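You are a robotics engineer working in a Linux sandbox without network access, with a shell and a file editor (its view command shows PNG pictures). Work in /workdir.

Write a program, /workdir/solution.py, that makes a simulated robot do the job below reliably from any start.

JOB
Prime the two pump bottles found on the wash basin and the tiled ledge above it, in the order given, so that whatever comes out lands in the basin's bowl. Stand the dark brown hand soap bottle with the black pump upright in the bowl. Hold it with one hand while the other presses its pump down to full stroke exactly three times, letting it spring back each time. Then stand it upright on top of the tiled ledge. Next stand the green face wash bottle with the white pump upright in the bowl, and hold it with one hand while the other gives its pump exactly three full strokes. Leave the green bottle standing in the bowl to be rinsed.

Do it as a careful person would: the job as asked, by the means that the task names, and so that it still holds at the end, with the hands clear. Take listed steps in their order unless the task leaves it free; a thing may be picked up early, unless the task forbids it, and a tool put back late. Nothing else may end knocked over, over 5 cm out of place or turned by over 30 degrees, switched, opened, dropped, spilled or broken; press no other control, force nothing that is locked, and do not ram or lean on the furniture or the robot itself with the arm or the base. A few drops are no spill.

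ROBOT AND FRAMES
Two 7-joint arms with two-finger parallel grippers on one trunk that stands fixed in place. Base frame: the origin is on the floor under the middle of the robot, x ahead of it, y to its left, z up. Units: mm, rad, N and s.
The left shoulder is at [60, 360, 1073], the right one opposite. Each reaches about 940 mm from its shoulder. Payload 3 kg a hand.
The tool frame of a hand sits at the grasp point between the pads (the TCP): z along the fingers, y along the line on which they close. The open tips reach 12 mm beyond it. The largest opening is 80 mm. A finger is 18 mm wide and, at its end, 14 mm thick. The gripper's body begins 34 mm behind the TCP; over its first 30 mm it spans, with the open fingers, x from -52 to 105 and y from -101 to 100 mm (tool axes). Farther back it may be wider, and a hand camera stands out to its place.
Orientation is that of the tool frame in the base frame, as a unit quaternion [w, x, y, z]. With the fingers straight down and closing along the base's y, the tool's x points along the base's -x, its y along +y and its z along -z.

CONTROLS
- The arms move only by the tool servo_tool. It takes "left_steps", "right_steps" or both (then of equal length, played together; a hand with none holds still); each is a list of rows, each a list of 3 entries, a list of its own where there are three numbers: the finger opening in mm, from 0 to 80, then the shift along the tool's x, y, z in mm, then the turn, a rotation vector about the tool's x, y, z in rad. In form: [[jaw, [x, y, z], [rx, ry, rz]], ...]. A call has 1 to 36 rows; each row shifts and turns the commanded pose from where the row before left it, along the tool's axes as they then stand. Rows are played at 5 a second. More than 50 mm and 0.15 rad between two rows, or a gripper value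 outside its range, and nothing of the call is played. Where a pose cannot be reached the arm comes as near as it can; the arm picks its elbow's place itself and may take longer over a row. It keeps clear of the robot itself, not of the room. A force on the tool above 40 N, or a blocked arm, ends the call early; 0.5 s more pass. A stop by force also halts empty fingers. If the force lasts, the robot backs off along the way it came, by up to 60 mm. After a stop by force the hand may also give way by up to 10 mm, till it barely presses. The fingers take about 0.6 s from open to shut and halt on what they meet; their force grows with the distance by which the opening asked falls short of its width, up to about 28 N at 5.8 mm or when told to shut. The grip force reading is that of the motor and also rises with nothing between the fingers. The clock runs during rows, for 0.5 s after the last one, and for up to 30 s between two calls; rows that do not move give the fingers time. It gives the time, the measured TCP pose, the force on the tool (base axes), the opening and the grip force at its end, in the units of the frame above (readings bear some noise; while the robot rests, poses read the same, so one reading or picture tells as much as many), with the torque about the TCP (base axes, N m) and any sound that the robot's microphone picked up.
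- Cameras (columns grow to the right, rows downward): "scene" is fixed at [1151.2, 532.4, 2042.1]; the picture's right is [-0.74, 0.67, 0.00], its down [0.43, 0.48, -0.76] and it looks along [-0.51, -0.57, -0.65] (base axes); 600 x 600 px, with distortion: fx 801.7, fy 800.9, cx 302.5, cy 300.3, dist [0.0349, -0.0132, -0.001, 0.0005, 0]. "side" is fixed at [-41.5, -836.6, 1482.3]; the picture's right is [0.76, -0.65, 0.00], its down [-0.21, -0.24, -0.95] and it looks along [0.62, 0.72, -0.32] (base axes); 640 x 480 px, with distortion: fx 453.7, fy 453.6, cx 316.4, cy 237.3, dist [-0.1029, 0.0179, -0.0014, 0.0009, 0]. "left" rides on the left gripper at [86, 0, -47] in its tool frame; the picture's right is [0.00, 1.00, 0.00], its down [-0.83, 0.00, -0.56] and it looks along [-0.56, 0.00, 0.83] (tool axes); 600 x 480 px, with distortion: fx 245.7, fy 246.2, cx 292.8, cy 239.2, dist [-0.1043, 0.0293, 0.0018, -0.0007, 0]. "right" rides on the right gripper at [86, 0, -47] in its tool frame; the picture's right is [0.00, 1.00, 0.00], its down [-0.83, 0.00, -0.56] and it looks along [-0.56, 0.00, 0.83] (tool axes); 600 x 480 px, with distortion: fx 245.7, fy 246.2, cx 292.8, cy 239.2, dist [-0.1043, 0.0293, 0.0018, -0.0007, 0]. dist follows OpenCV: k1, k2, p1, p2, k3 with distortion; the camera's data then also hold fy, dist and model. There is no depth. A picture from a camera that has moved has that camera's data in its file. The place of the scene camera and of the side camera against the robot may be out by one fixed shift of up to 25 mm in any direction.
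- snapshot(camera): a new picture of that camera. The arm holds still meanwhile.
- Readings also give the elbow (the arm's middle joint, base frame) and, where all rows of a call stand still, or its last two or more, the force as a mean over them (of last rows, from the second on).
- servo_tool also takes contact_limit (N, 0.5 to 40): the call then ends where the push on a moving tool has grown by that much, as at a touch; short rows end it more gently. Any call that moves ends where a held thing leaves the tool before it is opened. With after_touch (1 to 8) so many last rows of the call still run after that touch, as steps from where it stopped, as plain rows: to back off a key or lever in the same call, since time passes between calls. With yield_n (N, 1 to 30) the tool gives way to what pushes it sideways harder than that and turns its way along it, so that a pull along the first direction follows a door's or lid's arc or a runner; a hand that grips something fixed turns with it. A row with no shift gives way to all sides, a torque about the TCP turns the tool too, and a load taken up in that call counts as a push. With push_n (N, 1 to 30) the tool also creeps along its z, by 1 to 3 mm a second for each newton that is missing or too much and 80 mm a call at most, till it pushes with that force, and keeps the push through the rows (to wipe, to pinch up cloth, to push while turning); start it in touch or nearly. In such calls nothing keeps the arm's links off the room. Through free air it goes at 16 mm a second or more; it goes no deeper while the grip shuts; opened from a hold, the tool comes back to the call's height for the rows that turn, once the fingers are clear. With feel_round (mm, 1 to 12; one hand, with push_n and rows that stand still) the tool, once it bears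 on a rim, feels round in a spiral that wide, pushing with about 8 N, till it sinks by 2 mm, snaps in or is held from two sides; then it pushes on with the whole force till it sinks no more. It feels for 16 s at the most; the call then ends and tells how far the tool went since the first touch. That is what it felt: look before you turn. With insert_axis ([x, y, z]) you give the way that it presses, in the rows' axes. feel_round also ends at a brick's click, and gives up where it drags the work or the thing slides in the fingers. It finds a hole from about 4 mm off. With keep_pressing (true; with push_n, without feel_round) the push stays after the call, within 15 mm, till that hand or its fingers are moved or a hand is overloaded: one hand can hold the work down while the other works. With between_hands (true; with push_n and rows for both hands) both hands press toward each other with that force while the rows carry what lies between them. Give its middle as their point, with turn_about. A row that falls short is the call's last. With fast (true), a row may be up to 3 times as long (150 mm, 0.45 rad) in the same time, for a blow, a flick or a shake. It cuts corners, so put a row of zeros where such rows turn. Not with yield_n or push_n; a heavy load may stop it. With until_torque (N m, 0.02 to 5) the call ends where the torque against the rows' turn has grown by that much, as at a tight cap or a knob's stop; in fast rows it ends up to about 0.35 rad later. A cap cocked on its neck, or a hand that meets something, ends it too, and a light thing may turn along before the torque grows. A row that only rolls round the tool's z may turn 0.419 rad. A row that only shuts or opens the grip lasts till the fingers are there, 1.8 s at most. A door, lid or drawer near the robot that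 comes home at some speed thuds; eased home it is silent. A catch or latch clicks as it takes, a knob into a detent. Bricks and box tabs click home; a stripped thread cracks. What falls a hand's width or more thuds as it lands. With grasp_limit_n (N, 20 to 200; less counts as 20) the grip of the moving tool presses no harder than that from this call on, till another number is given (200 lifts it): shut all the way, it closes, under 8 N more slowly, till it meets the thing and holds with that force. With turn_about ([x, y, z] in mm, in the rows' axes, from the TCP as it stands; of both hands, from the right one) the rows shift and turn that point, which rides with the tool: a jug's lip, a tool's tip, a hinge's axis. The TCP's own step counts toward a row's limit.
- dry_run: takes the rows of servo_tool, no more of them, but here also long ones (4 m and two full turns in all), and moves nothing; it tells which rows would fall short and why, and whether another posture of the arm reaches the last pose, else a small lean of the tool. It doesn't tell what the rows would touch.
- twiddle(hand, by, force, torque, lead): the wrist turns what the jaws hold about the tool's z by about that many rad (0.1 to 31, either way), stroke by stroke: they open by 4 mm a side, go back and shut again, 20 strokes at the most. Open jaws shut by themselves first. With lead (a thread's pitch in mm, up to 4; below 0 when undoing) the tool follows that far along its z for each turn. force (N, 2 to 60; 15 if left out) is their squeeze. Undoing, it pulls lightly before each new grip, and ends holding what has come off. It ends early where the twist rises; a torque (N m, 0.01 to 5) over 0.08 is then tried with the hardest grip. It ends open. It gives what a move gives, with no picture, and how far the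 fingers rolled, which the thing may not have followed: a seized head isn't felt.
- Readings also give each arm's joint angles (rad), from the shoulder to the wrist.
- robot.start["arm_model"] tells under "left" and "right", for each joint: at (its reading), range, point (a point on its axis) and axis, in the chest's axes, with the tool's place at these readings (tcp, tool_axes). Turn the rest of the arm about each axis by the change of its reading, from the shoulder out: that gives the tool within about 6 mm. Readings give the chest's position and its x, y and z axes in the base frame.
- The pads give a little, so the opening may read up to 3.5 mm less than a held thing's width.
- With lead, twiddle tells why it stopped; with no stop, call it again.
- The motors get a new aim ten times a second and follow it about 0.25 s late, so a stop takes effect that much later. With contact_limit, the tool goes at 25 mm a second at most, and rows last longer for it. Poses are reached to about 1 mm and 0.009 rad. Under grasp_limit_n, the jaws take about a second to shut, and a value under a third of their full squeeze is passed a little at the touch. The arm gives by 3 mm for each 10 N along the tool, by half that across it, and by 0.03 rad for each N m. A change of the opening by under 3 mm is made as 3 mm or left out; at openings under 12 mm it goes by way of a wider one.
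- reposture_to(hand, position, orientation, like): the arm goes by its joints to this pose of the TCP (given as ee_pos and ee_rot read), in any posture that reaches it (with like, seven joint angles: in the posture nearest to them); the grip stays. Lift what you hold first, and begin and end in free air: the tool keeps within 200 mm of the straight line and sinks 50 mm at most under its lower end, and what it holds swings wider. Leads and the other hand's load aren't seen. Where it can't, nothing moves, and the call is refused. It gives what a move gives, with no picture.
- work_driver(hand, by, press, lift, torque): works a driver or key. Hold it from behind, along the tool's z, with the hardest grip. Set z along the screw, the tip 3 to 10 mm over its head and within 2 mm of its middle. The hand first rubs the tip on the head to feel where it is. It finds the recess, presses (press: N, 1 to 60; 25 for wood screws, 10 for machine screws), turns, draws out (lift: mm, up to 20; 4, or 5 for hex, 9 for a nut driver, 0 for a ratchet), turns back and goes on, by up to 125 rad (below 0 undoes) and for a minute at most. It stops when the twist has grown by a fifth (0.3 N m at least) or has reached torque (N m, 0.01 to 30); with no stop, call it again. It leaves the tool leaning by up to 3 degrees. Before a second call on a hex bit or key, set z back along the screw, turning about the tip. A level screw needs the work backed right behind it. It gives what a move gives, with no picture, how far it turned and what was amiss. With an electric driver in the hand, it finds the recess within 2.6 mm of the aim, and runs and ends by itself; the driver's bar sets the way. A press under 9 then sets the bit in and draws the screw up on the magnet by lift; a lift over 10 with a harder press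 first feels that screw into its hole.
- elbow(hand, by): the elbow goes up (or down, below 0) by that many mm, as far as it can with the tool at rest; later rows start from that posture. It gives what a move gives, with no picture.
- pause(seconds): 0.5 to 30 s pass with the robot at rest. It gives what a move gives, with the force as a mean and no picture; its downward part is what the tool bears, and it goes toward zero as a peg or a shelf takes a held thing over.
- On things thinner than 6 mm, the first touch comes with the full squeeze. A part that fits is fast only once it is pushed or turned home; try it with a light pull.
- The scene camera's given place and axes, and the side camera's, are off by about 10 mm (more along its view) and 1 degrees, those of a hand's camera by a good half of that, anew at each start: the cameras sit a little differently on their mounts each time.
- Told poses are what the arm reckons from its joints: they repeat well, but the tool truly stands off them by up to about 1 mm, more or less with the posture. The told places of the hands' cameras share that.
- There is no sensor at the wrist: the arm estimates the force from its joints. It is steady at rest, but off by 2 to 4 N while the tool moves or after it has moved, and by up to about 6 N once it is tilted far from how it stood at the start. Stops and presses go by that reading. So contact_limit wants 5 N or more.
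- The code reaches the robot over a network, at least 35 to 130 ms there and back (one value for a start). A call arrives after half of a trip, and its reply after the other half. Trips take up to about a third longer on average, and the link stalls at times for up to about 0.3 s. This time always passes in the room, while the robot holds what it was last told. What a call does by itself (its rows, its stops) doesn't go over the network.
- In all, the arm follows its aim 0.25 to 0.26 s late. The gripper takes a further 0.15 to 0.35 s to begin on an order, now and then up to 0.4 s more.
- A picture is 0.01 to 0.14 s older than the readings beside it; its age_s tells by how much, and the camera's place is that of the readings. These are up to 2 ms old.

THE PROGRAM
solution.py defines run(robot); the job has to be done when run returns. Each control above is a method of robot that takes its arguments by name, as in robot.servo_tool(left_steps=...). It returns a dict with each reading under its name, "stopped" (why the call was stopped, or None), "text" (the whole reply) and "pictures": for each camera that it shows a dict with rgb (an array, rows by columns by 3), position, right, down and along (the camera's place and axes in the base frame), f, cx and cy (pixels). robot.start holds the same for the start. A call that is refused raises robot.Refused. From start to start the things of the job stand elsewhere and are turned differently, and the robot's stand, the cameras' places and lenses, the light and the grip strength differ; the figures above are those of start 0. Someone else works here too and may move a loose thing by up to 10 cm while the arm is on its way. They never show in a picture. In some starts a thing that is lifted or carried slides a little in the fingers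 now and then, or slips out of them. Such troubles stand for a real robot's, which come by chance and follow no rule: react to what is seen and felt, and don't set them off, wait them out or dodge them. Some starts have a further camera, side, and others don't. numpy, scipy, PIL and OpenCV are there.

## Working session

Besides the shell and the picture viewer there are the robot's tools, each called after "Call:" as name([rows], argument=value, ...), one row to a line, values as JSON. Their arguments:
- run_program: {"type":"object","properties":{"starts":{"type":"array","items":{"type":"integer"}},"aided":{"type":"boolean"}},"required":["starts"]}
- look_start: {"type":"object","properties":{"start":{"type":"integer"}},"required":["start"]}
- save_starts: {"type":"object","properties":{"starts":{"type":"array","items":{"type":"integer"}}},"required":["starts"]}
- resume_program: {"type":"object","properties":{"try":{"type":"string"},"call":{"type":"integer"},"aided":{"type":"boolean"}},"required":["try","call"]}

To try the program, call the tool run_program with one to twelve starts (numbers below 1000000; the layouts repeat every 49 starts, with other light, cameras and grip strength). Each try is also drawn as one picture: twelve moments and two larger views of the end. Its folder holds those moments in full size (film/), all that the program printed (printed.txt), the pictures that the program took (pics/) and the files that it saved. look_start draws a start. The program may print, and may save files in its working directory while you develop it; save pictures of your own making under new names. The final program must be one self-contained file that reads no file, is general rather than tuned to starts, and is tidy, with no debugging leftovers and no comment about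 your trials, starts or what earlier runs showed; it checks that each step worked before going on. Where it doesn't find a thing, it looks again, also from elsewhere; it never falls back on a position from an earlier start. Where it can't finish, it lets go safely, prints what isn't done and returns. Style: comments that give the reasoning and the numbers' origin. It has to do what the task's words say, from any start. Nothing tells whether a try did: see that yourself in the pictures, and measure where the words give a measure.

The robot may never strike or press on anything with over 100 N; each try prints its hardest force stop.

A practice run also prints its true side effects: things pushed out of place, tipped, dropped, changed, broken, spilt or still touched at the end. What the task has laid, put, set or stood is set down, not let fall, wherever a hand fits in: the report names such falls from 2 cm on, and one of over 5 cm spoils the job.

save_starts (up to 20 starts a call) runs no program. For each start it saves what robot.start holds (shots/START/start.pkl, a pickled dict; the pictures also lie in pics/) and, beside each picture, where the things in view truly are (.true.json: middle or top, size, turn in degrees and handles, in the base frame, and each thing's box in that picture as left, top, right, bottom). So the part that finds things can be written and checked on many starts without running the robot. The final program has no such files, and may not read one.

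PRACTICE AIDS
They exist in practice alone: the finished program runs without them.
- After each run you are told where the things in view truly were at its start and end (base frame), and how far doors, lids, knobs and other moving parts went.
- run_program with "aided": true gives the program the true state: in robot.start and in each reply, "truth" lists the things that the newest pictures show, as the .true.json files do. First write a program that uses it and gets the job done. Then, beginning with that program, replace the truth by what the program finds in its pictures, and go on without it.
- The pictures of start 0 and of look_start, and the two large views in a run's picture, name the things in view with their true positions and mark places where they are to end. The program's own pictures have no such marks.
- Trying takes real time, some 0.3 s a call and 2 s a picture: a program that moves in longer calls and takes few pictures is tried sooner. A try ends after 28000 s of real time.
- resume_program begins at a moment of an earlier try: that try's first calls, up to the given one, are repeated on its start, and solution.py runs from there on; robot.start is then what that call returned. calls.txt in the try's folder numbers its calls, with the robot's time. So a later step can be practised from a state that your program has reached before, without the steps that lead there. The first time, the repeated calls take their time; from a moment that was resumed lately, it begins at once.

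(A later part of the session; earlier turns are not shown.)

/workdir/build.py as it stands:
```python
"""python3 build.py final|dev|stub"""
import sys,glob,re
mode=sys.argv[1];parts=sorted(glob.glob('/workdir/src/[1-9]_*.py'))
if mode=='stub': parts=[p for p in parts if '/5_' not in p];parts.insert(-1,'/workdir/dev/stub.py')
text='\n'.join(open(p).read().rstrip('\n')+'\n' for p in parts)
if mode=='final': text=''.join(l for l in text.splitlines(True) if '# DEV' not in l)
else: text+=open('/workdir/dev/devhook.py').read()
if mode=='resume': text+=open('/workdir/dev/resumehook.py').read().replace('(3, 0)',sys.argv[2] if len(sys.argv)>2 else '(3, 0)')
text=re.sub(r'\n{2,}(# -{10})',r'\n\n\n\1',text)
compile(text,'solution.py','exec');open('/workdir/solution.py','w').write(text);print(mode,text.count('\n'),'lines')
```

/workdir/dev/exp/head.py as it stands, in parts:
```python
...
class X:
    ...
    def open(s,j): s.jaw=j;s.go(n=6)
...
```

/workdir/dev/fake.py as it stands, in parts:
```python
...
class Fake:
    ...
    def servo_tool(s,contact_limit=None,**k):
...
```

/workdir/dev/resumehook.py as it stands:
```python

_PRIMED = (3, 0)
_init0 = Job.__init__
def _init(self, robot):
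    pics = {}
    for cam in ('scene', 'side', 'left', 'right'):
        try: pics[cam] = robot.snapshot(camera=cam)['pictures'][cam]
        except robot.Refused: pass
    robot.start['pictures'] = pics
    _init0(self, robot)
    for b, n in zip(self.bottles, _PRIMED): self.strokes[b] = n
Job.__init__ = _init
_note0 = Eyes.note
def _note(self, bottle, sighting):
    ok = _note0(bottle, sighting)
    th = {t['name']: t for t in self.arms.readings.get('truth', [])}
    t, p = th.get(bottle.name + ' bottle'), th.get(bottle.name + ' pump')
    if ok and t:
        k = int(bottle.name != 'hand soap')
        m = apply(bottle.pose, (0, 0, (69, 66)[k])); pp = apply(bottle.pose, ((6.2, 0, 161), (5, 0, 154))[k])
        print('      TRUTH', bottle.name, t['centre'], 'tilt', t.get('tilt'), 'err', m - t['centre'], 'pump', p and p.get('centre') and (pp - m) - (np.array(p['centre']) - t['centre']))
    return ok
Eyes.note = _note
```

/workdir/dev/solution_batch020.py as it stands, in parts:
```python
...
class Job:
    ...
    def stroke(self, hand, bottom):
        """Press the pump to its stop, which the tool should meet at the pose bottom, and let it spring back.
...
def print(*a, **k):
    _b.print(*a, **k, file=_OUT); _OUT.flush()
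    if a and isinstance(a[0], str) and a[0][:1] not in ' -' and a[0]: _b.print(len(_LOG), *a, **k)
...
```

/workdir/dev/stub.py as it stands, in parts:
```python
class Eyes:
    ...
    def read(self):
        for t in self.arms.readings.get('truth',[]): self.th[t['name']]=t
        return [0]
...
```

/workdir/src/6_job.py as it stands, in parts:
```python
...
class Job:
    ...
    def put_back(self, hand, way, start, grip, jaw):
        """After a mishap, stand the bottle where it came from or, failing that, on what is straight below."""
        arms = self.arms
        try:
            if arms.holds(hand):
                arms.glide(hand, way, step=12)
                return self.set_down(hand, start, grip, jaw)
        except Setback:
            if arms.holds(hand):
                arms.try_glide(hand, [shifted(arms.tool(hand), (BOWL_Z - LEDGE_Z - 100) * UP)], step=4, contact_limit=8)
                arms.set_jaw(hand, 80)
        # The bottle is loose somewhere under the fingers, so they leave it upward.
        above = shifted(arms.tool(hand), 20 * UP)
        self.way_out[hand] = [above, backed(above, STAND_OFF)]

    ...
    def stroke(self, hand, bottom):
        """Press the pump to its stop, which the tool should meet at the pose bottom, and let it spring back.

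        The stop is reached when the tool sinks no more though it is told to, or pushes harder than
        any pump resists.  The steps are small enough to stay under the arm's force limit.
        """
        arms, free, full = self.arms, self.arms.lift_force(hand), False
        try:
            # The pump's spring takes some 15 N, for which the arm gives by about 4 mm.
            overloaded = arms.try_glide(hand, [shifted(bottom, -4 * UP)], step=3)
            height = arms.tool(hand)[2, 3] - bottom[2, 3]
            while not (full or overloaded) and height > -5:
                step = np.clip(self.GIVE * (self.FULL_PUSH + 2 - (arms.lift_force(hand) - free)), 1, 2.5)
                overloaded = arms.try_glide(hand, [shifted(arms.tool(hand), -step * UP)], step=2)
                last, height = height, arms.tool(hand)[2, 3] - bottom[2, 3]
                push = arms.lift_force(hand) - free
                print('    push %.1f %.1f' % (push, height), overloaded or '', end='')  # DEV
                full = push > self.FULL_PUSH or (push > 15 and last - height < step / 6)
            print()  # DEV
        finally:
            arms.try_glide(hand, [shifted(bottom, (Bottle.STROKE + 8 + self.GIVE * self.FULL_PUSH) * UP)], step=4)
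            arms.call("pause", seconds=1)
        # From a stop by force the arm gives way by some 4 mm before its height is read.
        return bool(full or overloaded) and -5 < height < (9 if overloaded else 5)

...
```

Call:
resume_program(try="016_start206", call=60, aided=true)

```text
start 206: the program ran to its end; ended at 146 s after 1 calls; force stops 0; side effects: hand soap is still touched; picture: runs/022_start206/film.png
truly, at the start (base frame, mm): hand soap bottle middle [614.0, 132.0, 949.0], turned 155.0 degrees; wash basin bowl top [410.0, 255.0, 766.0], turned -180.0 degrees; hand soap pump middle [620.0, 132.0, 1041.0], slid to -0.0 (shut 0.0, open 11.0); tiled ledge top [800.0, -100.0, 1195.0], turned -180.0 degrees; face wash bottle middle [802.0, 376.0, 1261.0], turned -39.0 degrees; face wash pump middle [799.0, 372.0, 1349.0], slid to -0.0 (shut 0.0, open 11.0); deodorant cap middle [782.0, -348.0, 1306.0], turned -120.0 degrees; body oil cap middle [778.0, -408.0, 1311.0], turned -120.0 degrees; deodorant stick middle [782.0, -348.0, 1245.0], turned -120.0 degrees; body oil bottle middle [778.0, -408.0, 1248.0], turned -120.0 degrees; hair paste cap middle [782.0, -465.0, 1270.0], turned -120.0 degrees; hair paste pot middle [782.0, -465.0, 1230.0], turned -120.0 degrees; serum bottle middle [822.0, -326.0, 1265.0], turned -120.0 degrees; serum cap middle [822.0, -326.0, 1348.0], turned -120.0 degrees; perfume cap middle [824.0, -428.0, 1341.0], turned -120.0 degrees; perfume bottle middle [824.0, -428.0, 1261.0], turned -120.0 degrees
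truly, at the end (base frame, mm): hand soap bottle middle [382.0, 308.0, 836.0], turned -140.0 degrees; hand soap pump middle [384.0, 314.0, 928.0], slid to -0.0 (shut 0.0, open 11.0); tiled ledge top [800.0, -100.0, 1195.0], turned -180.0 degrees; face wash bottle middle [802.0, 376.0, 1261.0], turned -39.0 degrees; face wash pump middle [799.0, 372.0, 1349.0], slid to -0.0 (shut 0.0, open 11.0); basin tap lever middle [630.0, 267.0, 1009.0], turned to -0.0 degrees (shut 0.0, open 24.0); basin tap collar middle [648.0, 267.0, 989.0], turned to 0.0 degrees (shut -45.0, open 45.0); basin plug middle [650.0, 500.0, 893.0], turned -180.0 degrees
truly, parts that move: hand soap pump slides from 0 (shut) to 11 (open) mm: -0 at the start, -0 to 9.7 on the way, -0 at the end; face wash pump slides from 0 (shut) to 11 (open) mm: -0 at the start, -0 to -0 on the way, -0 at the end; basin tap lever turns from 0 (shut) to 24 (open) degrees: -0 at the start, -0 to -0 on the way, -0 at the end; basin tap collar turns from -45 (shut) to 45 (open) degrees: 0 at the start, 0 to 0 on the way, 0 at the end
before [383.1, 307.4, 935.5] [9.7]
[382.3, 308.0, 954.9] [0.6, 0.7, -1.7] None [-0.0]
```

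```bash
cd /workdir
cat > solution.py <<'EOF'
import numpy as np
def run(robot):
    def pump(r): return [t.get('now') for t in r.get('truth', []) if t['name'] == 'hand soap pump']
    last = dict(robot.start); top = last['left_ee_pos'][2]
    def go(ds):
        r = robot.servo_tool(left_steps=[[0.0, [0, 0, float(d)], [0, 0, 0]] for d in ds]); last.update(r)
        return '%.1f F%.0f p%s%s' % (r['left_ee_pos'][2], r['left_wrist_force'][2], pump(r), ' JOLT' if r['stopped'] else '')
    rng = np.random.default_rng(0); cmd = 0
    for k in range(48):
        rows = (2, 5, 9)[k % 3]
        first = 25 + rng.uniform(-0.7, 0.5)
        out = [go([first / 9] * 9)]
        for i in range(2):
            if 'JOLT' in out[-1]: break
            out.append(go([2.5 / rows] * rows))
        go([-4] * 6)
        go([(last['left_ee_pos'][2] - top)] + [0])
        print(rows, ' | '.join(out))
EOF
```

```text
(no output)
```

Call:
resume_program(try="013_start132", call=52, aided=true)

```text
start 132: the program ran to its end; ended at 515 s after 239 calls; force stops 8, the hardest at 40 N; side effects: hand soap is still touched; picture: runs/023_start132/film.png
truly, at the start (base frame, mm): hand soap bottle middle [595.0, -140.0, 949.0], turned 108.0 degrees; wash basin bowl top [360.0, 105.0, 766.0], turned -180.0 degrees; hand soap pump middle [600.0, -144.0, 1041.0], slid to -0.0 (shut 0.0, open 11.0); tiled ledge top [750.0, -250.0, 1195.0], turned -180.0 degrees; face wash bottle middle [683.0, 165.0, 1261.0], turned 171.0 degrees; face wash pump middle [684.0, 170.0, 1349.0], slid to -0.0 (shut 0.0, open 11.0)
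truly, at the end (base frame, mm): hand soap bottle middle [369.0, 183.0, 836.0], turned -164.0 degrees; wash basin bowl top [360.0, 105.0, 766.0], turned -180.0 degrees; hand soap pump middle [374.0, 187.0, 928.0], slid to -0.0 (shut 0.0, open 11.0); tiled ledge top [750.0, -250.0, 1195.0], turned -180.0 degrees; face wash bottle middle [683.0, 165.0, 1261.0], turned 171.0 degrees; face wash pump middle [684.0, 170.0, 1349.0], slid to -0.0 (shut 0.0, open 11.0); basin tap lever middle [580.0, 117.0, 1009.0], turned to -0.0 degrees (shut 0.0, open 24.0); basin tap collar middle [598.0, 117.0, 989.0], turned to 0.0 degrees (shut -45.0, open 45.0); basin plug middle [600.0, 350.0, 893.0], turned -180.0 degrees; hand towel middle [363.0, 565.0, 670.0], its own corners [[506.0, 584.0, 573.0], [247.0, 576.0, 579.0], [234.0, 552.0, 573.0], [486.0, 542.0, 578.0]], 18% lying open
truly, parts that move: hand soap pump slides from 0 (shut) to 11 (open) mm: -0 at the start, -0 to 11 on the way, -0 at the end; face wash pump slides from 0 (shut) to 11 (open) mm: -0 at the start, -0 to -0 on the way, -0 at the end; basin tap lever turns from 0 (shut) to 24 (open) degrees: -0 at the start, -0 to -0 on the way, -0 at the end; basin tap collar turns from -45 (shut) to 45 (open) degrees: 0 at the start, 0 to 0 on the way, 0 at the end; full flush key slides from 0 (shut) to 5 (open) mm: -0 at the start, -0 to -0 on the way, -0 at the end
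F30 p[11.0]
2 936.3 F18 p[9.1] | 934.4 F21 p[10.9] | 934.3 F27 p[11.0]
5 936.7 F18 p[8.9] | 934.8 F22 p[10.6] | 934.3 F28 p[11.0]
9 935.9 F20 p[9.7] | 934.4 F25 p[11.0] | 934.4 F31 p[11.0]
2 936.6 F18 p[8.9] | 934.9 F21 p[10.6] | 934.5 F27 p[11.0]
5 936.1 F19 p[9.3] | 934.6 F21 p[10.8] | 934.3 F28 p[11.0]
9 936.3 F20 p[9.0] | 935.3 F20 p[10.2] | 938.7 F14 p[6.9] JOLT
2 936.3 F19 p[9.2] | 934.6 F21 p[11.0] | 934.6 F27 p[11.0]
5 936.3 F18 p[9.0] | 934.9 F22 p[10.6] | 939.2 F13 p[6.5] JOLT
9 935.8 F20 p[9.6] | 934.4 F24 p[11.0] | 934.3 F31 p[11.0]
2 936.5 F17 p[8.9] | 935.5 F20 p[10.3] | 934.3 F23 p[11.0]
5 936.3 F19 p[9.1] | 934.7 F21 p[10.8] | 934.4 F28 p[11.0]
9 936.4 F20 p[9.3] | 934.7 F26 p[11.0] | 934.6 F30 p[11.0]
2 936.6 F18 p[8.9] | 934.7 F21 p[10.6] | 934.4 F26 p[11.0]
5 935.5 F18 p[10.0] | 934.4 F21 p[11.0] | 934.4 F29 p[11.0]
9 936.0 F19 p[9.4] | 934.9 F21 p[10.6] | 934.5 F28 p[11.0]
2 936.4 F19 p[9.2] | 935.0 F22 p[10.6] | 938.8 F14 p[6.9] JOLT
5 936.3 F19 p[9.2] | 934.8 F22 p[10.7] | 934.5 F29 p[11.0]
9 935.8 F20 p[9.8] | 934.7 F25 p[11.0] | 934.6 F31 p[11.0]
2 935.9 F20 p[9.6] | 934.4 F21 p[11.0] | 934.4 F30 p[11.0]
5 935.8 F19 p[9.7] | 934.7 F21 p[11.0] | 934.6 F30 p[11.0]
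9 935.8 F20 p[9.8] | 938.7 F13 p[6.6] JOLT
2 935.9 F20 p[9.4] | 934.9 F22 p[10.6] | 934.4 F28 p[11.0]
5 935.3 F21 p[10.1] | 934.3 F25 p[11.0] | 934.2 F30 p[11.0]
9 936.4 F20 p[9.1] | 934.5 F24 p[11.0] | 934.4 F29 p[11.0]
2 936.2 F19 p[9.4] | 934.6 F22 p[11.0] | 934.5 F27 p[11.0]
5 936.5 F18 p[9.1] | 935.0 F21 p[10.5] | 934.4 F27 p[11.0]
9 936.4 F20 p[9.1] | 934.8 F22 p[10.7] | 938.7 F14 p[6.8] JOLT
2 936.5 F19 p[9.1] | 934.6 F22 p[10.8] | 934.4 F28 p[11.0]
5 935.8 F20 p[9.7] | 934.6 F22 p[10.8] | 938.8 F14 p[6.8] JOLT
9 936.3 F19 p[9.1] | 935.2 F22 p[10.6] | 939.0 F14 p[6.6] JOLT
2 936.1 F20 p[9.5] | 934.5 F22 p[11.0] | 934.5 F28 p[11.0]
5 936.1 F19 p[9.5] | 934.6 F21 p[10.9] | 934.4 F28 p[11.0]
9 935.6 F20 p[9.8] | 934.6 F23 p[11.0] | 934.6 F30 p[11.0]
2 936.6 F19 p[8.7] | 934.9 F21 p[10.4] | 934.4 F28 p[11.0]
5 935.9 F18 p[9.5] | 934.6 F21 p[10.9] | 934.5 F27 p[11.0]
9 936.2 F19 p[9.2] | 934.4 F22 p[10.8] | 934.2 F28 p[11.0]
2 936.0 F21 p[9.4] | 934.5 F23 p[11.0] | 934.4 F28 p[11.0]
5 936.1 F20 p[9.3] | 934.5 F22 p[10.8] | 934.2 F28 p[11.0]
9 936.3 F19 p[9.2] | 934.7 F22 p[10.8] | 934.5 F30 p[11.0]
2 936.3 F20 p[9.3] | 934.5 F22 p[11.0] | 934.4 F28 p[11.0]
5 936.7 F19 p[8.9] | 935.2 F21 p[10.3] | 934.4 F26 p[11.0]
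9 935.6 F21 p[9.9] | 934.4 F26 p[11.0] | 934.3 F32 p[11.0]
```

```bash
cd /workdir
python3 build.py dev; cat src/5_a_room.py
```

```text
dev 1655 lines

# ------------------------------------------------- cameras, and finding the room

class View:
    """One picture, its camera, and how the arms stood when it was taken."""

    def __init__(self, camera, picture, arms):
        self.camera = camera
        self.robot = np.concatenate([robot_balls(hand, arms.joints(hand), arms.opening(hand))[0] for hand in HANDS])
        self.own_marks = placed(arms.tool(camera), pad_marks(arms.opening(camera))) if camera in HANDS else MARKS[:0]
        u, _, vt = np.linalg.svd(np.c_[picture["right"], picture["down"], picture["along"]])
        self.told = self.pose = pose(u @ vt, picture["position"])
        self.focal = np.array([picture["f"], picture.get("fy", picture["f"])])
        self.centre = np.array([picture["cx"], picture["cy"]])
        self.dist = np.array(picture.get("dist", np.zeros(5)), float)
        # Most of a bathroom is white, so its brighter pixels set the white balance.
        rgb = cv2.GaussianBlur(picture["rgb"].astype("f4"), (0, 0), 0.7)
        some = rgb[::4, ::4].reshape(-1, 3)
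        self.rgb = rgb / np.median(some[some.sum(1) >= np.median(some.sum(1))], 0)
        self.grey = self.rgb.mean(2)
        self.size = np.array(self.grey.shape[::-1])

    def correct(self, error):
        """error is the camera's shift (mm) and turn (rad) on its mount, in its own axes."""
        self.pose = self.told @ pose(Rotation.from_rotvec(error[3:]).as_matrix(), error[:3])

    def pixels(self, points):
        """Where points fall in the picture; those behind the camera fall far outside."""
        P = (points - self.pose[:3, 3]) @ self.pose[:3, :3]
        depth = np.maximum(P[..., 2], 0.3 * norm(P, axis=-1))
        x, y, (k1, k2, p1, p2, k3) = P[..., 0] / depth, P[..., 1] / depth, self.dist
        r = np.minimum(x * x + y * y, 4)
        gain = 1 + r * (k1 + r * (k2 + r * k3)) + 1e3 * (P[..., 2] < 0)
        bent = np.stack([x * gain + 2 * p1 * x * y + p2 * (r + 2 * x * x),
                         y * gain + 2 * p2 * x * y + p1 * (r + 2 * y * y)], -1)
        return bent * self.focal + self.centre

    def shows(self, pixels):
        return np.all((pixels > 1) & (pixels < self.size - 2), -1)

    def sample(self, image, pixels):
        """The image's values at the pixels, and nan outside the picture."""
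        values = map_coordinates(image, np.moveaxis(pixels[..., ::-1], -1, 0), order=1)
        return np.where(self.shows(pixels), values, np.nan)


def edge(start, end, dark_side, count):
    """Marks along a straight edge: rows of place, direction, and the way to its darker side."""
    return np.stack(np.broadcast_arrays(np.linspace(start, end, count), unit(np.subtract(end, start)), dark_side), 1)


DRAIN_MARKS = np.stack([ring(31, 764, 12) + (*DRAIN, 0), np.cross(UP, ring(1, 0, 12)), -ring(1, 0, 12)], 1)
# Edges that stand out against what lies behind them, in the room frame.
MARKS = np.concatenate([
    DRAIN_MARKS,
    edge((-199, -270, 871), (-199, 270, 871), (-1, 0, 0), 16),      # the basin's front and sides
    edge((-170, 300, 872), (250, 300, 872), (0, 1, 0), 13),
    edge((-170, -300.8, 872), (250, -300.8, 872), (0, -1, 0), 13),
    edge((-260, 489, 863), (200, 489, 863), (0, -1, 0), 8),         # the counter's end and front
    edge((-282, 500, 846), (-282, 800, 846), (-1, 0, 0), 6),
    edge((454, -240, 1270), (454, 290, 1270), (0, 0, 1), 14)])      # the mirror frame's lower edge
# How far the cameras may be off: the task's figures, with the fixed cameras' 25 mm shift added in.
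HAND_CAMERA_ERROR = np.array([3, 3, 6, 0.007, 0.007, 0.007])
FIXED_CAMERA_ERROR = np.array([18, 18, 25, 0.015, 0.015, 0.015])


def pad_marks(jaw):
    """The seams between the dark pads and the white fingers, in the tool frame."""
    y = jaw / 2
    pad = np.concatenate([edge((9.1, y + 8.9, -4), (9.1, y + 8.9, 7), (0, -1, 0), 4),
                          edge((6, y + 7.9, -4.9), (-6, y + 7.9, -4.9), (0, -1, 0), 4)])
    return np.r_[pad, pad * (1, -1, 1)]


def placed(T, marks):
    return marks @ T[:3, :3].T + np.outer((1, 0, 0), T[:3, 3])


def contrast(view, poses, marks, width=16):
    """For the marks at each pose, by how much they are darker on their dark side; no one mark counts much."""
    light, dark = (view.sample(view.grey, view.pixels(apply(poses, marks[:, 0] + mm * marks[:, 2])))
                   for mm in (-width, width))
    return np.nansum(np.clip(light - dark, -0.2, 0.35), -1)


def rough_room(views):
    """Try every place within reach as the drain, then every turn of the room about the best ones."""
    x, y = combos(np.arange(150, 900, 10), np.arange(-750, 751, 10))
    drains, to_middle = np.c_[x, y, 0 * x], pose(p=(*-DRAIN, 0))
    best = np.argsort(-sum(contrast(view, pose(p=drains) @ to_middle, DRAIN_MARKS) for view in views))[:400]
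    which, turn = combos(best, rad(np.arange(-90, 91, 3)))
    rooms = pose(rot(2, turn), drains[which]) @ to_middle
    return rooms[np.argmax(sum(contrast(view, rooms, MARKS) for view in views))]


def rough_shift(views, room):
    """The shift of the views' camera on its mount that best fits the pads or, without any, the room."""
    on_hand = views[0].camera in HANDS
    step, width = (1.0, 1.2) if on_hand else (7.0, 10)
    shifts = step * np.stack(combos(np.arange(-12, 13), np.arange(-12, 13), np.arange(-18, 19, 2)), 1)
    scores = sum(contrast(view, pose(p=view.pose[:3, 3] - apply(view.told, shifts)),
                          view.own_marks if on_hand else placed(room, MARKS), width) - norm(shifts, axis=1) / step / 40
                 for view in views)
    return shifts[np.argmax(scores)]


def match_marks(view, marks, reach):
    """Look across each mark, up to reach pixels, for the sharpest step from light to dark.

    Returns the pixels found, nan where there is none, and the edges' normals in the picture.
    """
    place, along, dark = (view.pixels(marks[:, 0] + offset) for offset in (0, marks[:, 1], marks[:, 2]))
    along = unit(along - place + 1e-9)
    normal = along[:, ::-1] * (1, -1)
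    normal *= np.sign(((dark - place) * normal).sum(1, keepdims=True))
    steps = np.arange(-reach - 1, reach + 1.1, 0.2)
    profile = sum(view.sample(view.grey, (place + side * along)[:, None] + steps[:, None] * normal[:, None])
                  for side in (-1.5, 0, 1.5)) / 3
    steps = steps[5:-5]
    drop = np.nan_to_num(profile[:, :-10] - profile[:, 10:]) * (1 - 0.3 * (steps / reach) ** 2)
    step = np.where(drop.max(1) > 0.05, steps[drop.argmax(1)], np.nan)
    return place + step[:, None] * normal, normal


def fit_room(views, room):
    """Fit the room's pose and every camera's error to the marks, narrowing the search round by round.

    The pads tie a hand's camera to its tool; the room's known heights then give the camera's tilt.
    Returns the room, the errors by camera, and for each view which of its marks agree.
    """
    cameras = sorted({view.camera for view in views})
    scale = np.array([HAND_CAMERA_ERROR if camera in HANDS else FIXED_CAMERA_ERROR for camera in cameras])

    def unpack(x):
        errors = dict(zip(cameras, x[3:].reshape(-1, 6) * scale))
        for view in views:
            view.correct(errors[view.camera])
        at = room @ pose(rot(2, x[2] / 30), (10 * x[0], 10 * x[1], 0))
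        return at, errors, [np.r_[placed(at, MARKS), view.own_marks] for view in views]

    def misses(x):
        return [((view.pixels(marks[:, 0]) - seen) * normal).sum(1)
                for view, marks, (seen, normal) in zip(views, unpack(x)[2], matches)]

    def residuals(x):
        """Marks that caught another edge count less and less (Cauchy's loss); the errors are held near 0."""
        miss, soft = np.nan_to_num(np.concatenate(misses(x))), 0.3 * reach
        return np.r_[np.sign(miss) * soft * np.sqrt(np.log1p((miss / soft) ** 2)), x[3:]]

    x = np.zeros(3 + scale.size)
    unpack(x)
    for i, camera in enumerate(cameras):
        x[3 + 6 * i:6 + 6 * i] = rough_shift([view for view in views if view.camera == camera], room) / scale[i, :3]
    for reach in (9, 6, 4, 2.5, 2.5):
        matches = [match_marks(view, marks, reach) for view, marks in zip(views, unpack(x)[2])]
        x = least_squares(residuals, x, max_nfev=12).x
    fit_room.last = misses(x), matches  # DEV
    return *unpack(x)[:2], [np.abs(miss) < 1.2 for miss in misses(x)]
```

```bash
cd /workdir && cat src/5_b_bottles.py; cat dev/brief.sh dev/slides.py dev/devhook.py
```

```text
# ------------------------------------------------------- finding the bottles
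# A bottle is told by its colour.  Every pose in which one can stand or lie is tried roughly;
# at the best ones its outline is drawn over each view, and moved and turned till it fits.

def darkness(rgb):
    """1 on the soap bottle, which is at most 0.3 as bright as the white around it, and 0 on that white."""
    return np.clip((0.68 - rgb.mean(-1)) / 0.32, 0, 1)


def greenness(rgb):
    """1 on the face wash bottle, whose green tops its red and blue by a quarter, and 0 on what is grey."""
    red, green, blue = np.moveaxis(rgb, -1, 0)
    return np.clip(((green - np.maximum(red, blue)) / (green + 0.05) - 0.02) / 0.1, 0, 1)


def turned(*rings):
    """Points round a convex part, from (z, radius) or (z, long, short) rings."""
    return np.concatenate([ring(1, z, 24) * (radii[0], radii[-1], 1) for z, *radii in rings])


def spout(*stations):
    """A bent nozzle as convex pieces, from (x, z, radius) stations."""
    balls = [r * np.r_[np.eye(3), -np.eye(3)] + (x, 0, z) for x, z, r in stations]
    return [np.r_[a, b] for a, b in zip(balls, balls[1:])]


def sticker(radius, first, last, low, high):
    """The lower and upper edge of a label on a round body, between two bearings in degrees."""
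    a = rad(np.linspace(first, last, 40))
    return np.array([np.c_[radius * np.cos(a), radius * np.sin(a), np.full(40, z)] for z in (low, high)])


# The bottles' outlines as close pictures show them, in the bottle frame.
# The pump has the body's colour (1) or hasn't (0); labels never have it.
Looks = namedtuple("Looks", "colour body pump pump_colour labels")
LOOKS = {
    "hand soap": Looks(
        darkness,
        turned((0, 32.7, 23.1), (98, 32.7, 23.1), (105, 30.3, 22), (112, 23, 18.3), (118, 13.5)) @ rot(2, rad(28)),
        [turned((118, 13.7), (137.5, 13.7)), turned((137, 7.5), (145, 7.5)), turned((145, 3.5), (155, 3.5)),
         turned((150, 4), (162.7, 12.9), (164.7, 11)), *spout((10, 161.8, 4.3), (33, 160.8, 3.4), (39, 157.3, 3.2))],
        1, []),
    "face wash": Looks(
        greenness,
        turned((0, 31.2), (90, 31.2), (97, 29.5), (105.5, 24), (113.5, 15)),
        [turned((113.5, 14.3), (129, 14.3)), turned((129, 4), (146, 4)), turned((146, 6), (151, 13), (158, 13)),
         *spout((10, 155, 4), (36, 152, 3))],
        0, [sticker(31.2, -60, 60, 11, 79), sticker(31.2, 92, 152, 20, 43)])}


def in_sight(view, room, points):
    """Whether the view shows the points (n, 3): nothing of the robot about them, no fitting well before them."""
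    eye = view.pose[:3, 3]
    reach, rays = norm(points - eye, axis=1, keepdims=True), unit(points - eye)
    centres, radii = view.robot[:, :3] - eye, view.robot[:, 3] + 3.5     # the balls miss the gripper's corners
    depth = rays @ centres.T
    robot = ((centres ** 2).sum(1) - depth ** 2 < radii ** 2) & (depth > radii) & (depth < reach + 60)
    rays = (rays @ room[:3, :3] + 1e-9)[:, None]
    middle = (FITTINGS[:, :3] - apply(inv(room), eye)) / rays
    half = (FITTINGS[:, 3:6] + FITTINGS[:, 6:] * (1, 1, 0)) / np.abs(rays)
    enter, leave = (middle - half).max(2), (middle + half).min(2)
    fitting = (0 < enter) & (enter < np.minimum(leave, reach - 45))
    return view.shows(view.pixels(points)) & ~robot.any(1) & ~fitting.any(1)


def resting_poses(room, bottle):
    """Poses in which the bottle can stand, 8 mm apart, or lie, 15 mm apart: in the bowl, on deck and ledge."""
    poses, radius = [], bottle.half_axes[1]
    for (u0, u1), (v0, v1), z in [((-88, 97), (-144, 145), BOWL_Z), ((176, 273), (-280, 281), DECK_Z),
                                  ((304, 465), (-480, 385), LEDGE_Z)]:
        poses.append(pose(p=np.stack(combos(np.arange(u0, u1, 8), np.arange(v0, v1, 8), [z]), 1)))
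        *middle, swing = combos(np.arange(u0, u1, 15), np.arange(v0, v1, 15), [z + radius], rad(np.arange(0, 360, 20)))
        poses.append(pose(aimed(swing, 0, 0), np.stack(middle, 1)) @ pose(p=(0, 0, -60)))
    return room @ np.concatenate(poses)


def rough_scores(view, room, bottle, poses):
    """By how much the bottle's colour is stronger where its body would be than on both sides of that."""
    (long, short), total = bottle.half_axes, 0
    offsets = np.array([-long - 16, -0.7 * short, 0, 0.7 * short, long + 16])[:, None, None]
    for z in (25, 55, 85, 100):
        axis = apply(poses, [z * UP])[:, 0]
        pixels = view.pixels(axis + offsets * unit(np.cross(axis - view.pose[:3, 3], poses[:, :3, 2]))).astype("f4")
        rgb = cv2.remap(view.rgb, pixels, None, cv2.INTER_LINEAR, borderMode=cv2.BORDER_REPLICATE)
        colour = LOOKS[bottle.name].colour(rgb / rgb.mean(2).max(0).clip(0.3, 1)[:, None])
        score = (colour[1:4].mean(0) - colour[[0, 4]].mean(0)) / 4
        score[score != 0] *= in_sight(view, room, axis[score != 0])
        total += score
    return total


TURNS = rad(np.arange(0, 360, 5))
Sighting = namedtuple("Sighting", "gain pose doubts cameras")


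class Patch:
    """The part of a view round a bottle pose T, redrawn without distortion, square to the line of sight."""

    SIZE, STEP = 160, 1.5       # pixels, and mm to a pixel

    def __init__(self, view, room, bottle, T):
        self.looks, self.T, self.camera, self.eye = LOOKS[bottle.name], T, view.camera, view.pose[:3, 3]
        self.middle = apply(T, bottle.middle)
        self.range, sight = norm(self.middle - self.eye), unit(self.middle - self.eye)
        right = unit(np.cross(sight, UP) + 1e-9)
        self.axes = np.c_[right, np.cross(sight, right), sight]
        offsets = (np.arange(self.SIZE) - self.SIZE / 2) * self.STEP
        points = self.middle + offsets[:, None, None] * self.axes[:, 1] + offsets[:, None] * right
        shown = in_sight(view, room, points[2::4, 2::4].reshape(-1, 3)).reshape(self.SIZE // 4, -1)
        rgb = cv2.remap(view.rgb, view.pixels(points).astype("f4"), None, cv2.INTER_LINEAR)
        self.shown = cv2.erode(np.kron(shown, np.ones((4, 4))).astype("f4"), np.ones((3, 3)))
        self.colour = self.looks.colour(rgb / np.percentile(rgb.mean(2)[self.shown >= self.shown.max()], 70).clip(0.3))
        self.grain = max(self.range / view.focal[0] / self.STEP, 0.5)       # the size of the camera's pixels
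        # After fit_room a hand's camera aims true to 0.004 rad and a fixed one to 0.008; sizes hold to 3 %.
        error = self.range * np.array([0.004, 0.004, 0.03] if view.camera in HANDS else [0.008, 0.008, 0.05])
        self.weight = np.diag([0, 0, error[0] ** -2])
        self.weight[:2, :2] = (self.axes / error)[:2] @ (self.axes / error)[:2].T

    def posed(self, shift, turn):
        """T shifted along x and y, swung round by shift[2] mm at its ends, and turned about its own axis."""
        swing = pose(rot(2, shift[2] / 80), self.middle + (*shift[:2], 0)) @ pose(p=-self.middle)
        return swing @ self.T @ pose(rot(2, turn))

    def corners(self, T, points):
        """Where points of the bottle at T fall, in thirds of a pixel with four binary places, as OpenCV draws."""
        P = (apply(T, points) - self.eye) @ self.axes
        return np.int32(16 * (3 * (P[:, :2] / np.maximum(P[:, 2:], 10) * self.range / self.STEP + self.SIZE / 2) + 1))

    def drawn(self, T):
        """The colour that the patch would have if the bottle stood at the pose T."""
        image, looks, eye = np.zeros((3 * self.SIZE,) * 2, np.uint8), self.looks, apply(inv(T), self.eye)
        body = [(cv2.convexHull(self.corners(T, looks.body)), 1)]
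        for label in looks.labels:
            facing = ((eye - label[0]) * label[0])[:, :2].sum(1) > 0
            if facing.any():
                body.append((self.corners(T, np.r_[label[0, facing], label[1, facing][::-1]]), 0))
        pump = [(cv2.convexHull(self.corners(T, part)), looks.pump_colour) for part in looks.pump]
        for outline, value in body + pump if eye[2] > looks.body[-1, 2] else pump + body:
            cv2.fillPoly(image, [outline], 255 * value, shift=4)
        return cv2.GaussianBlur(cv2.blur(image, (3, 3))[1::3, 1::3].astype("f4") / 255, (0, 0), self.grain)

    def gain(self, shift=(0, 0, 0), turn=0):
        """By how much the bottle, shifted and turned from T, lessens the squared misfit; and the most that it could."""
        drawn = self.drawn(self.posed(shift, turn))
        shown = drawn * self.shown / self.grain
        return np.array([np.vdot(shown, 2 * self.colour - drawn), np.vdot(shown, drawn)])

    def best_shift(self, turn):
        """For a standing bottle a swing would be just another turn, and is left out."""
        free = np.eye(3)[:3 if lies(self.T) else 2]
        options = dict(initial_simplex=5 * np.eye(len(free) + 1, len(free)), xatol=0.3, fatol=np.inf)
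        return minimize(lambda x: -self.gain(x @ free, turn)[0], np.zeros(len(free)), method="Nelder-Mead",
                        options=options).x @ free

    def gains(self):
        """The gain for each of the TURNS; the best shift changes little within an eighth of a turn."""
        shifts = [self.best_shift(turn) for turn in TURNS[::9]]
        return np.array([self.gain(shifts[round(i / 9) % 8], turn)[0] for i, turn in enumerate(TURNS)])


class Eyes:
    """Takes the pictures, and keeps the room's pose and the cameras' errors."""

    AGREES = 0.66       # share of a drawn bottle that has to agree; highlights and print cost up to a quarter
    ENOUGH = 500        # how much of it has to be in sight: the farthest view of a whole bottle gives about 1200

    def __init__(self, arms):
        self.arms, self.room = arms, None
        self.first_views = [View(camera, picture, arms) for camera, picture in arms.readings["pictures"].items()]
        self.errors = {view.camera: np.zeros(6) for view in self.first_views}

    def views(self, *cameras):
        """New views from these cameras, or from all."""
        views = [View(camera, self.arms.picture(camera), self.arms) for camera in cameras or self.errors]
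        for view in views:
            view.correct(self.errors[view.camera])
        return views

    def find_room(self, views):
        """Fit the room and the cameras; it counts as found if the hands' cameras agree on 30 of its marks."""
        room, errors, agree = fit_room(views, rough_room([view for view in views if view.camera in HANDS]))
        found = sum(marks[:len(MARKS)].sum() for view, marks in zip(views, agree) if view.camera in HANDS) >= 30
        print('  room', [(v.camera[:2], int(o[:len(MARKS)].sum()), int(o[len(MARKS):].sum())) for v, o in zip(views, agree)])  # DEV
        if found:
            self.room, self.errors = room, errors
        return found

    def patches(self, bottle, views, T):
        patches = [Patch(view, self.room, bottle, T) for view in views]
        return [patch for patch in patches if patch.gain()[1] > self.ENOUGH]

    def fit(self, bottle, patches, doubts, error):
        """Fit the bottle to each patch, whose place is good to error mm; None unless most of them agree.

        Not every view shows the nozzle or a label, so the doubts that earlier views have raised
        against each of the TURNS are added in.
        """
        agreeing, total = [], 0
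        self.last = []  # DEV
        for patch in patches:
            gains = patch.gains()
            turn = TURNS[np.argmax(gains)]
            shift = patch.best_shift(turn)
            gain, most = patch.gain(shift, turn)
            total += gain
            self.last.append('%.0f:q%.2f/%.0f,%.0f,%.0f' % (patch.range, gain / (most + 1e-9), most, norm(shift[:2] @ patch.axes[:2, :2]), np.degrees(wrap(turn))))  # DEV
            if gain > self.AGREES * max(most, self.ENOUGH) and norm(shift[:2] @ patch.axes[:2, :2]) < max(error, 25):
                agreeing.append(patch)
                doubts = doubts - gains
        print('    fit', bottle.name, 'lying' if patches and lies(patches[0].T) else '', '%.0f' % total, *self.last)  # DEV
        if 2 * len(agreeing) < max(len(patches), 1):
            return None
        best = np.argmin(doubts)
        shift = np.linalg.solve(sum(patch.weight for patch in agreeing) + np.eye(3) / error ** 2,
                                sum(patch.weight @ patch.best_shift(TURNS[best]) for patch in agreeing))
        # The cap lets one clear sight of the nozzle from near by overrule all earlier views.
        doubts = np.minimum(np.roll(doubts - doubts[best], -best), 200)
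        return Sighting(total, agreeing[0].posed(shift, TURNS[best]), doubts, [patch.camera for patch in agreeing])

    def fit_near(self, bottle, views, T):
        """The rough score tells only to half a length where a fallen bottle's ends are, so that is fitted twice."""
        for error in (80, 20) if lies(T) else (20,):
            sighting = self.fit(bottle, self.patches(bottle, views, T), 0 * TURNS, error)
            if not sighting:
                return None
            T = sighting.pose
        return sighting

    @staticmethod
    def note(bottle, sighting):
        """A bottle that is missed keeps its last pose, to be steered clear of."""
        bottle.seen_by = []
        if sighting:
            _, bottle.pose, bottle.doubts, bottle.seen_by = sighting
        return bool(sighting)

    def follow(self, bottle, views):
        """Whether the bottle is still where it was; None if no view shows that place."""
        patches = self.patches(bottle, views, bottle.pose)
        return self.note(bottle, self.fit(bottle, patches, bottle.doubts, error=4)) if patches else None

    def find(self, bottle, views):
        """Look for the bottle where it was last seen, else in the likeliest of all poses.

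        From afar a fallen bottle can pass for a standing one, or for one that lies the other way
        round, so poses that score nearly as well as the first to fit get their try too.
        """
        if bottle.seen_by and self.follow(bottle, views):
            return True
        poses = resting_poses(self.room, bottle)
        ends = apply(poses, [0 * UP, bottle.top * UP])
        scores = sum(rough_scores(view, self.room, bottle, poses) for view in views)
        sightings, least = [], 0.5
        for _ in range(6):
            i = np.argmax(scores)
            print('    try %.2f' % scores[i], end='')  # DEV
            sighting = scores[i] > least and self.fit_near(bottle, views, poses[i])
            if sighting:
                sightings.append(sighting)
                least = max(least, 0.8 * scores[i])
            scores[norm(ends - ends[i], axis=2).max(1) < 70] = 0
        return self.note(bottle, max(sightings, key=lambda sighting: sighting.gain, default=None))
for r in "$@"; do echo "== $r"; grep -h "^-- \|SPARE\|Setback\|lifted\|down\|sunk\|stands\|  grip" $r/trace.txt | tr '\n' ' ' | sed 's/-- /\n/g; s/stopped in row [0-9]* ([a-z]*/st/g; s/  */ /g; s/\[[^]]*\] \[[^]]*\]//g; s/try [0-9.]* //g' | cut -c1-290; echo; done
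import sys,glob,re
for r in sorted(glob.glob(sys.argv[1])):
    t=open(r+'/trace.txt').read();out=[]
    for m in t.split('-- move')[1:]:
        m=m.split('-- prime')[0];g=re.search(r'grip \w+ (\S+) (\S+) (\S+)',m)
        if not g: continue
        o=re.findall(r'(?:lifted|leg) (\S+)',m);d=re.findall(r'down .*? (-?\d+\.\d) \S+\n',m);s=re.findall(r'sunk .*?(-?\d+\.\d)\n',m)
        if not d or float(d[-1])>4 or len(d)>1 or abs(float(o[-1])-float(g[2]))>1.5: out.append((m.split()[0],'jaw',g[1],g[2],'F',g[3],o,'down',d,'sunk',s))
    p=[re.findall(r'push (\S+) (\S+)',l)[-1]+(('STOP',) if '40 N' in l else ()) for l in t.splitlines() if 'push' in l]
    print(r[5:],t.count('-- move'),'moves',len(p),'strokes',' '.join('/'.join(x) for x in p),*out)

import pickle as _pickle, time as _time, traceback as _tb
np.set_printoptions(precision=1, suppress=True, linewidth=200)
_LOG = []
import builtins as _b
_OUT = open('trace.txt', 'w')
def print(*a, **k):
    _b.print(*a, **k, file=_OUT); _OUT.flush()
    if a and isinstance(a[0], str) and a[0][:1] not in ' -' and a[0]: _b.print(len(_LOG), *a, **k)
def DESC(room,T):
    T=inv(room)@T;z=T[:3,2];return '(%.0f,%.0f,%.0f b%.0f t%.0f %s)'%(*T[:3,3],np.degrees(np.arctan2(z[1],z[0])),np.degrees(np.arcsin(-np.clip(z[2],-1,1))),'top' if T[2,0]>0 else 'und')
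_call0, _run0 = Arms.call, run
def _call(self, name, **k):
    q0 = {h: self.joints(h) for h in HANDS}
    try:
        r = _call0(self, name, **k)
    except Setback as e:
        print('  REFUSED', len(_LOG), str(e)[:200]); raise
    _LOG.append((name, k, dict(r)))
    return r
Arms.call = _call
def run(robot):
    try: _run0(robot)
    except Exception: _tb.print_exc(); print(_tb.format_exc()[-900:])
    finally:
        print('calls', len(_LOG), 'cpu %.0f' % _time.process_time())
        _pickle.dump((robot.start, _LOG), open('log.pkl', 'wb'))
```

```bash
cd /workdir && python3 - <<'EOF'
p='src/6_job.py';t=open(p).read()
old="""        except Setback:
            self.put_back(hand, way_back, start, grip, jaw)
            raise
"""
new="""        except Setback:
            bottle.seen_by = []     # it may end anywhere, so the next survey searches for it afresh
            self.put_back(hand, way_back, start, grip, jaw)
            raise
"""
assert t.count(old)==1;t=t.replace(old,new)
old="""        any pump resists.  The steps are small enough to stay under the arm's force limit.
"""
new="""        any pump resists.  The steps are small enough to stay under the arm's force limit; the jolt
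        of meeting the stop may trip that limit all the same, which is a third sign of it.
"""
assert t.count(old)==1;t=t.replace(old,new)
open(p,'w').write(t)
EOF
python3 build.py dev && OMP_NUM_THREADS=1 timeout 500 python3 dev/fake.py 0 1 2 2>&1 | tail -8
```

```text
dev 1657 lines
0 OK t302 cpu57 calls125 gap (8.1, 80)  129 139 116 121 137 off 0.05 []
1 OK t302 cpu52 calls131 gap (5.6, 68)  123 135 122 117 102 134 off 0.04 ['Setback: the right arm strays from the posture that was foreseen']
2 OK t305 cpu54 calls126 gap (4.2, 81)  109 143 122 111 134 off 0.09 []
```

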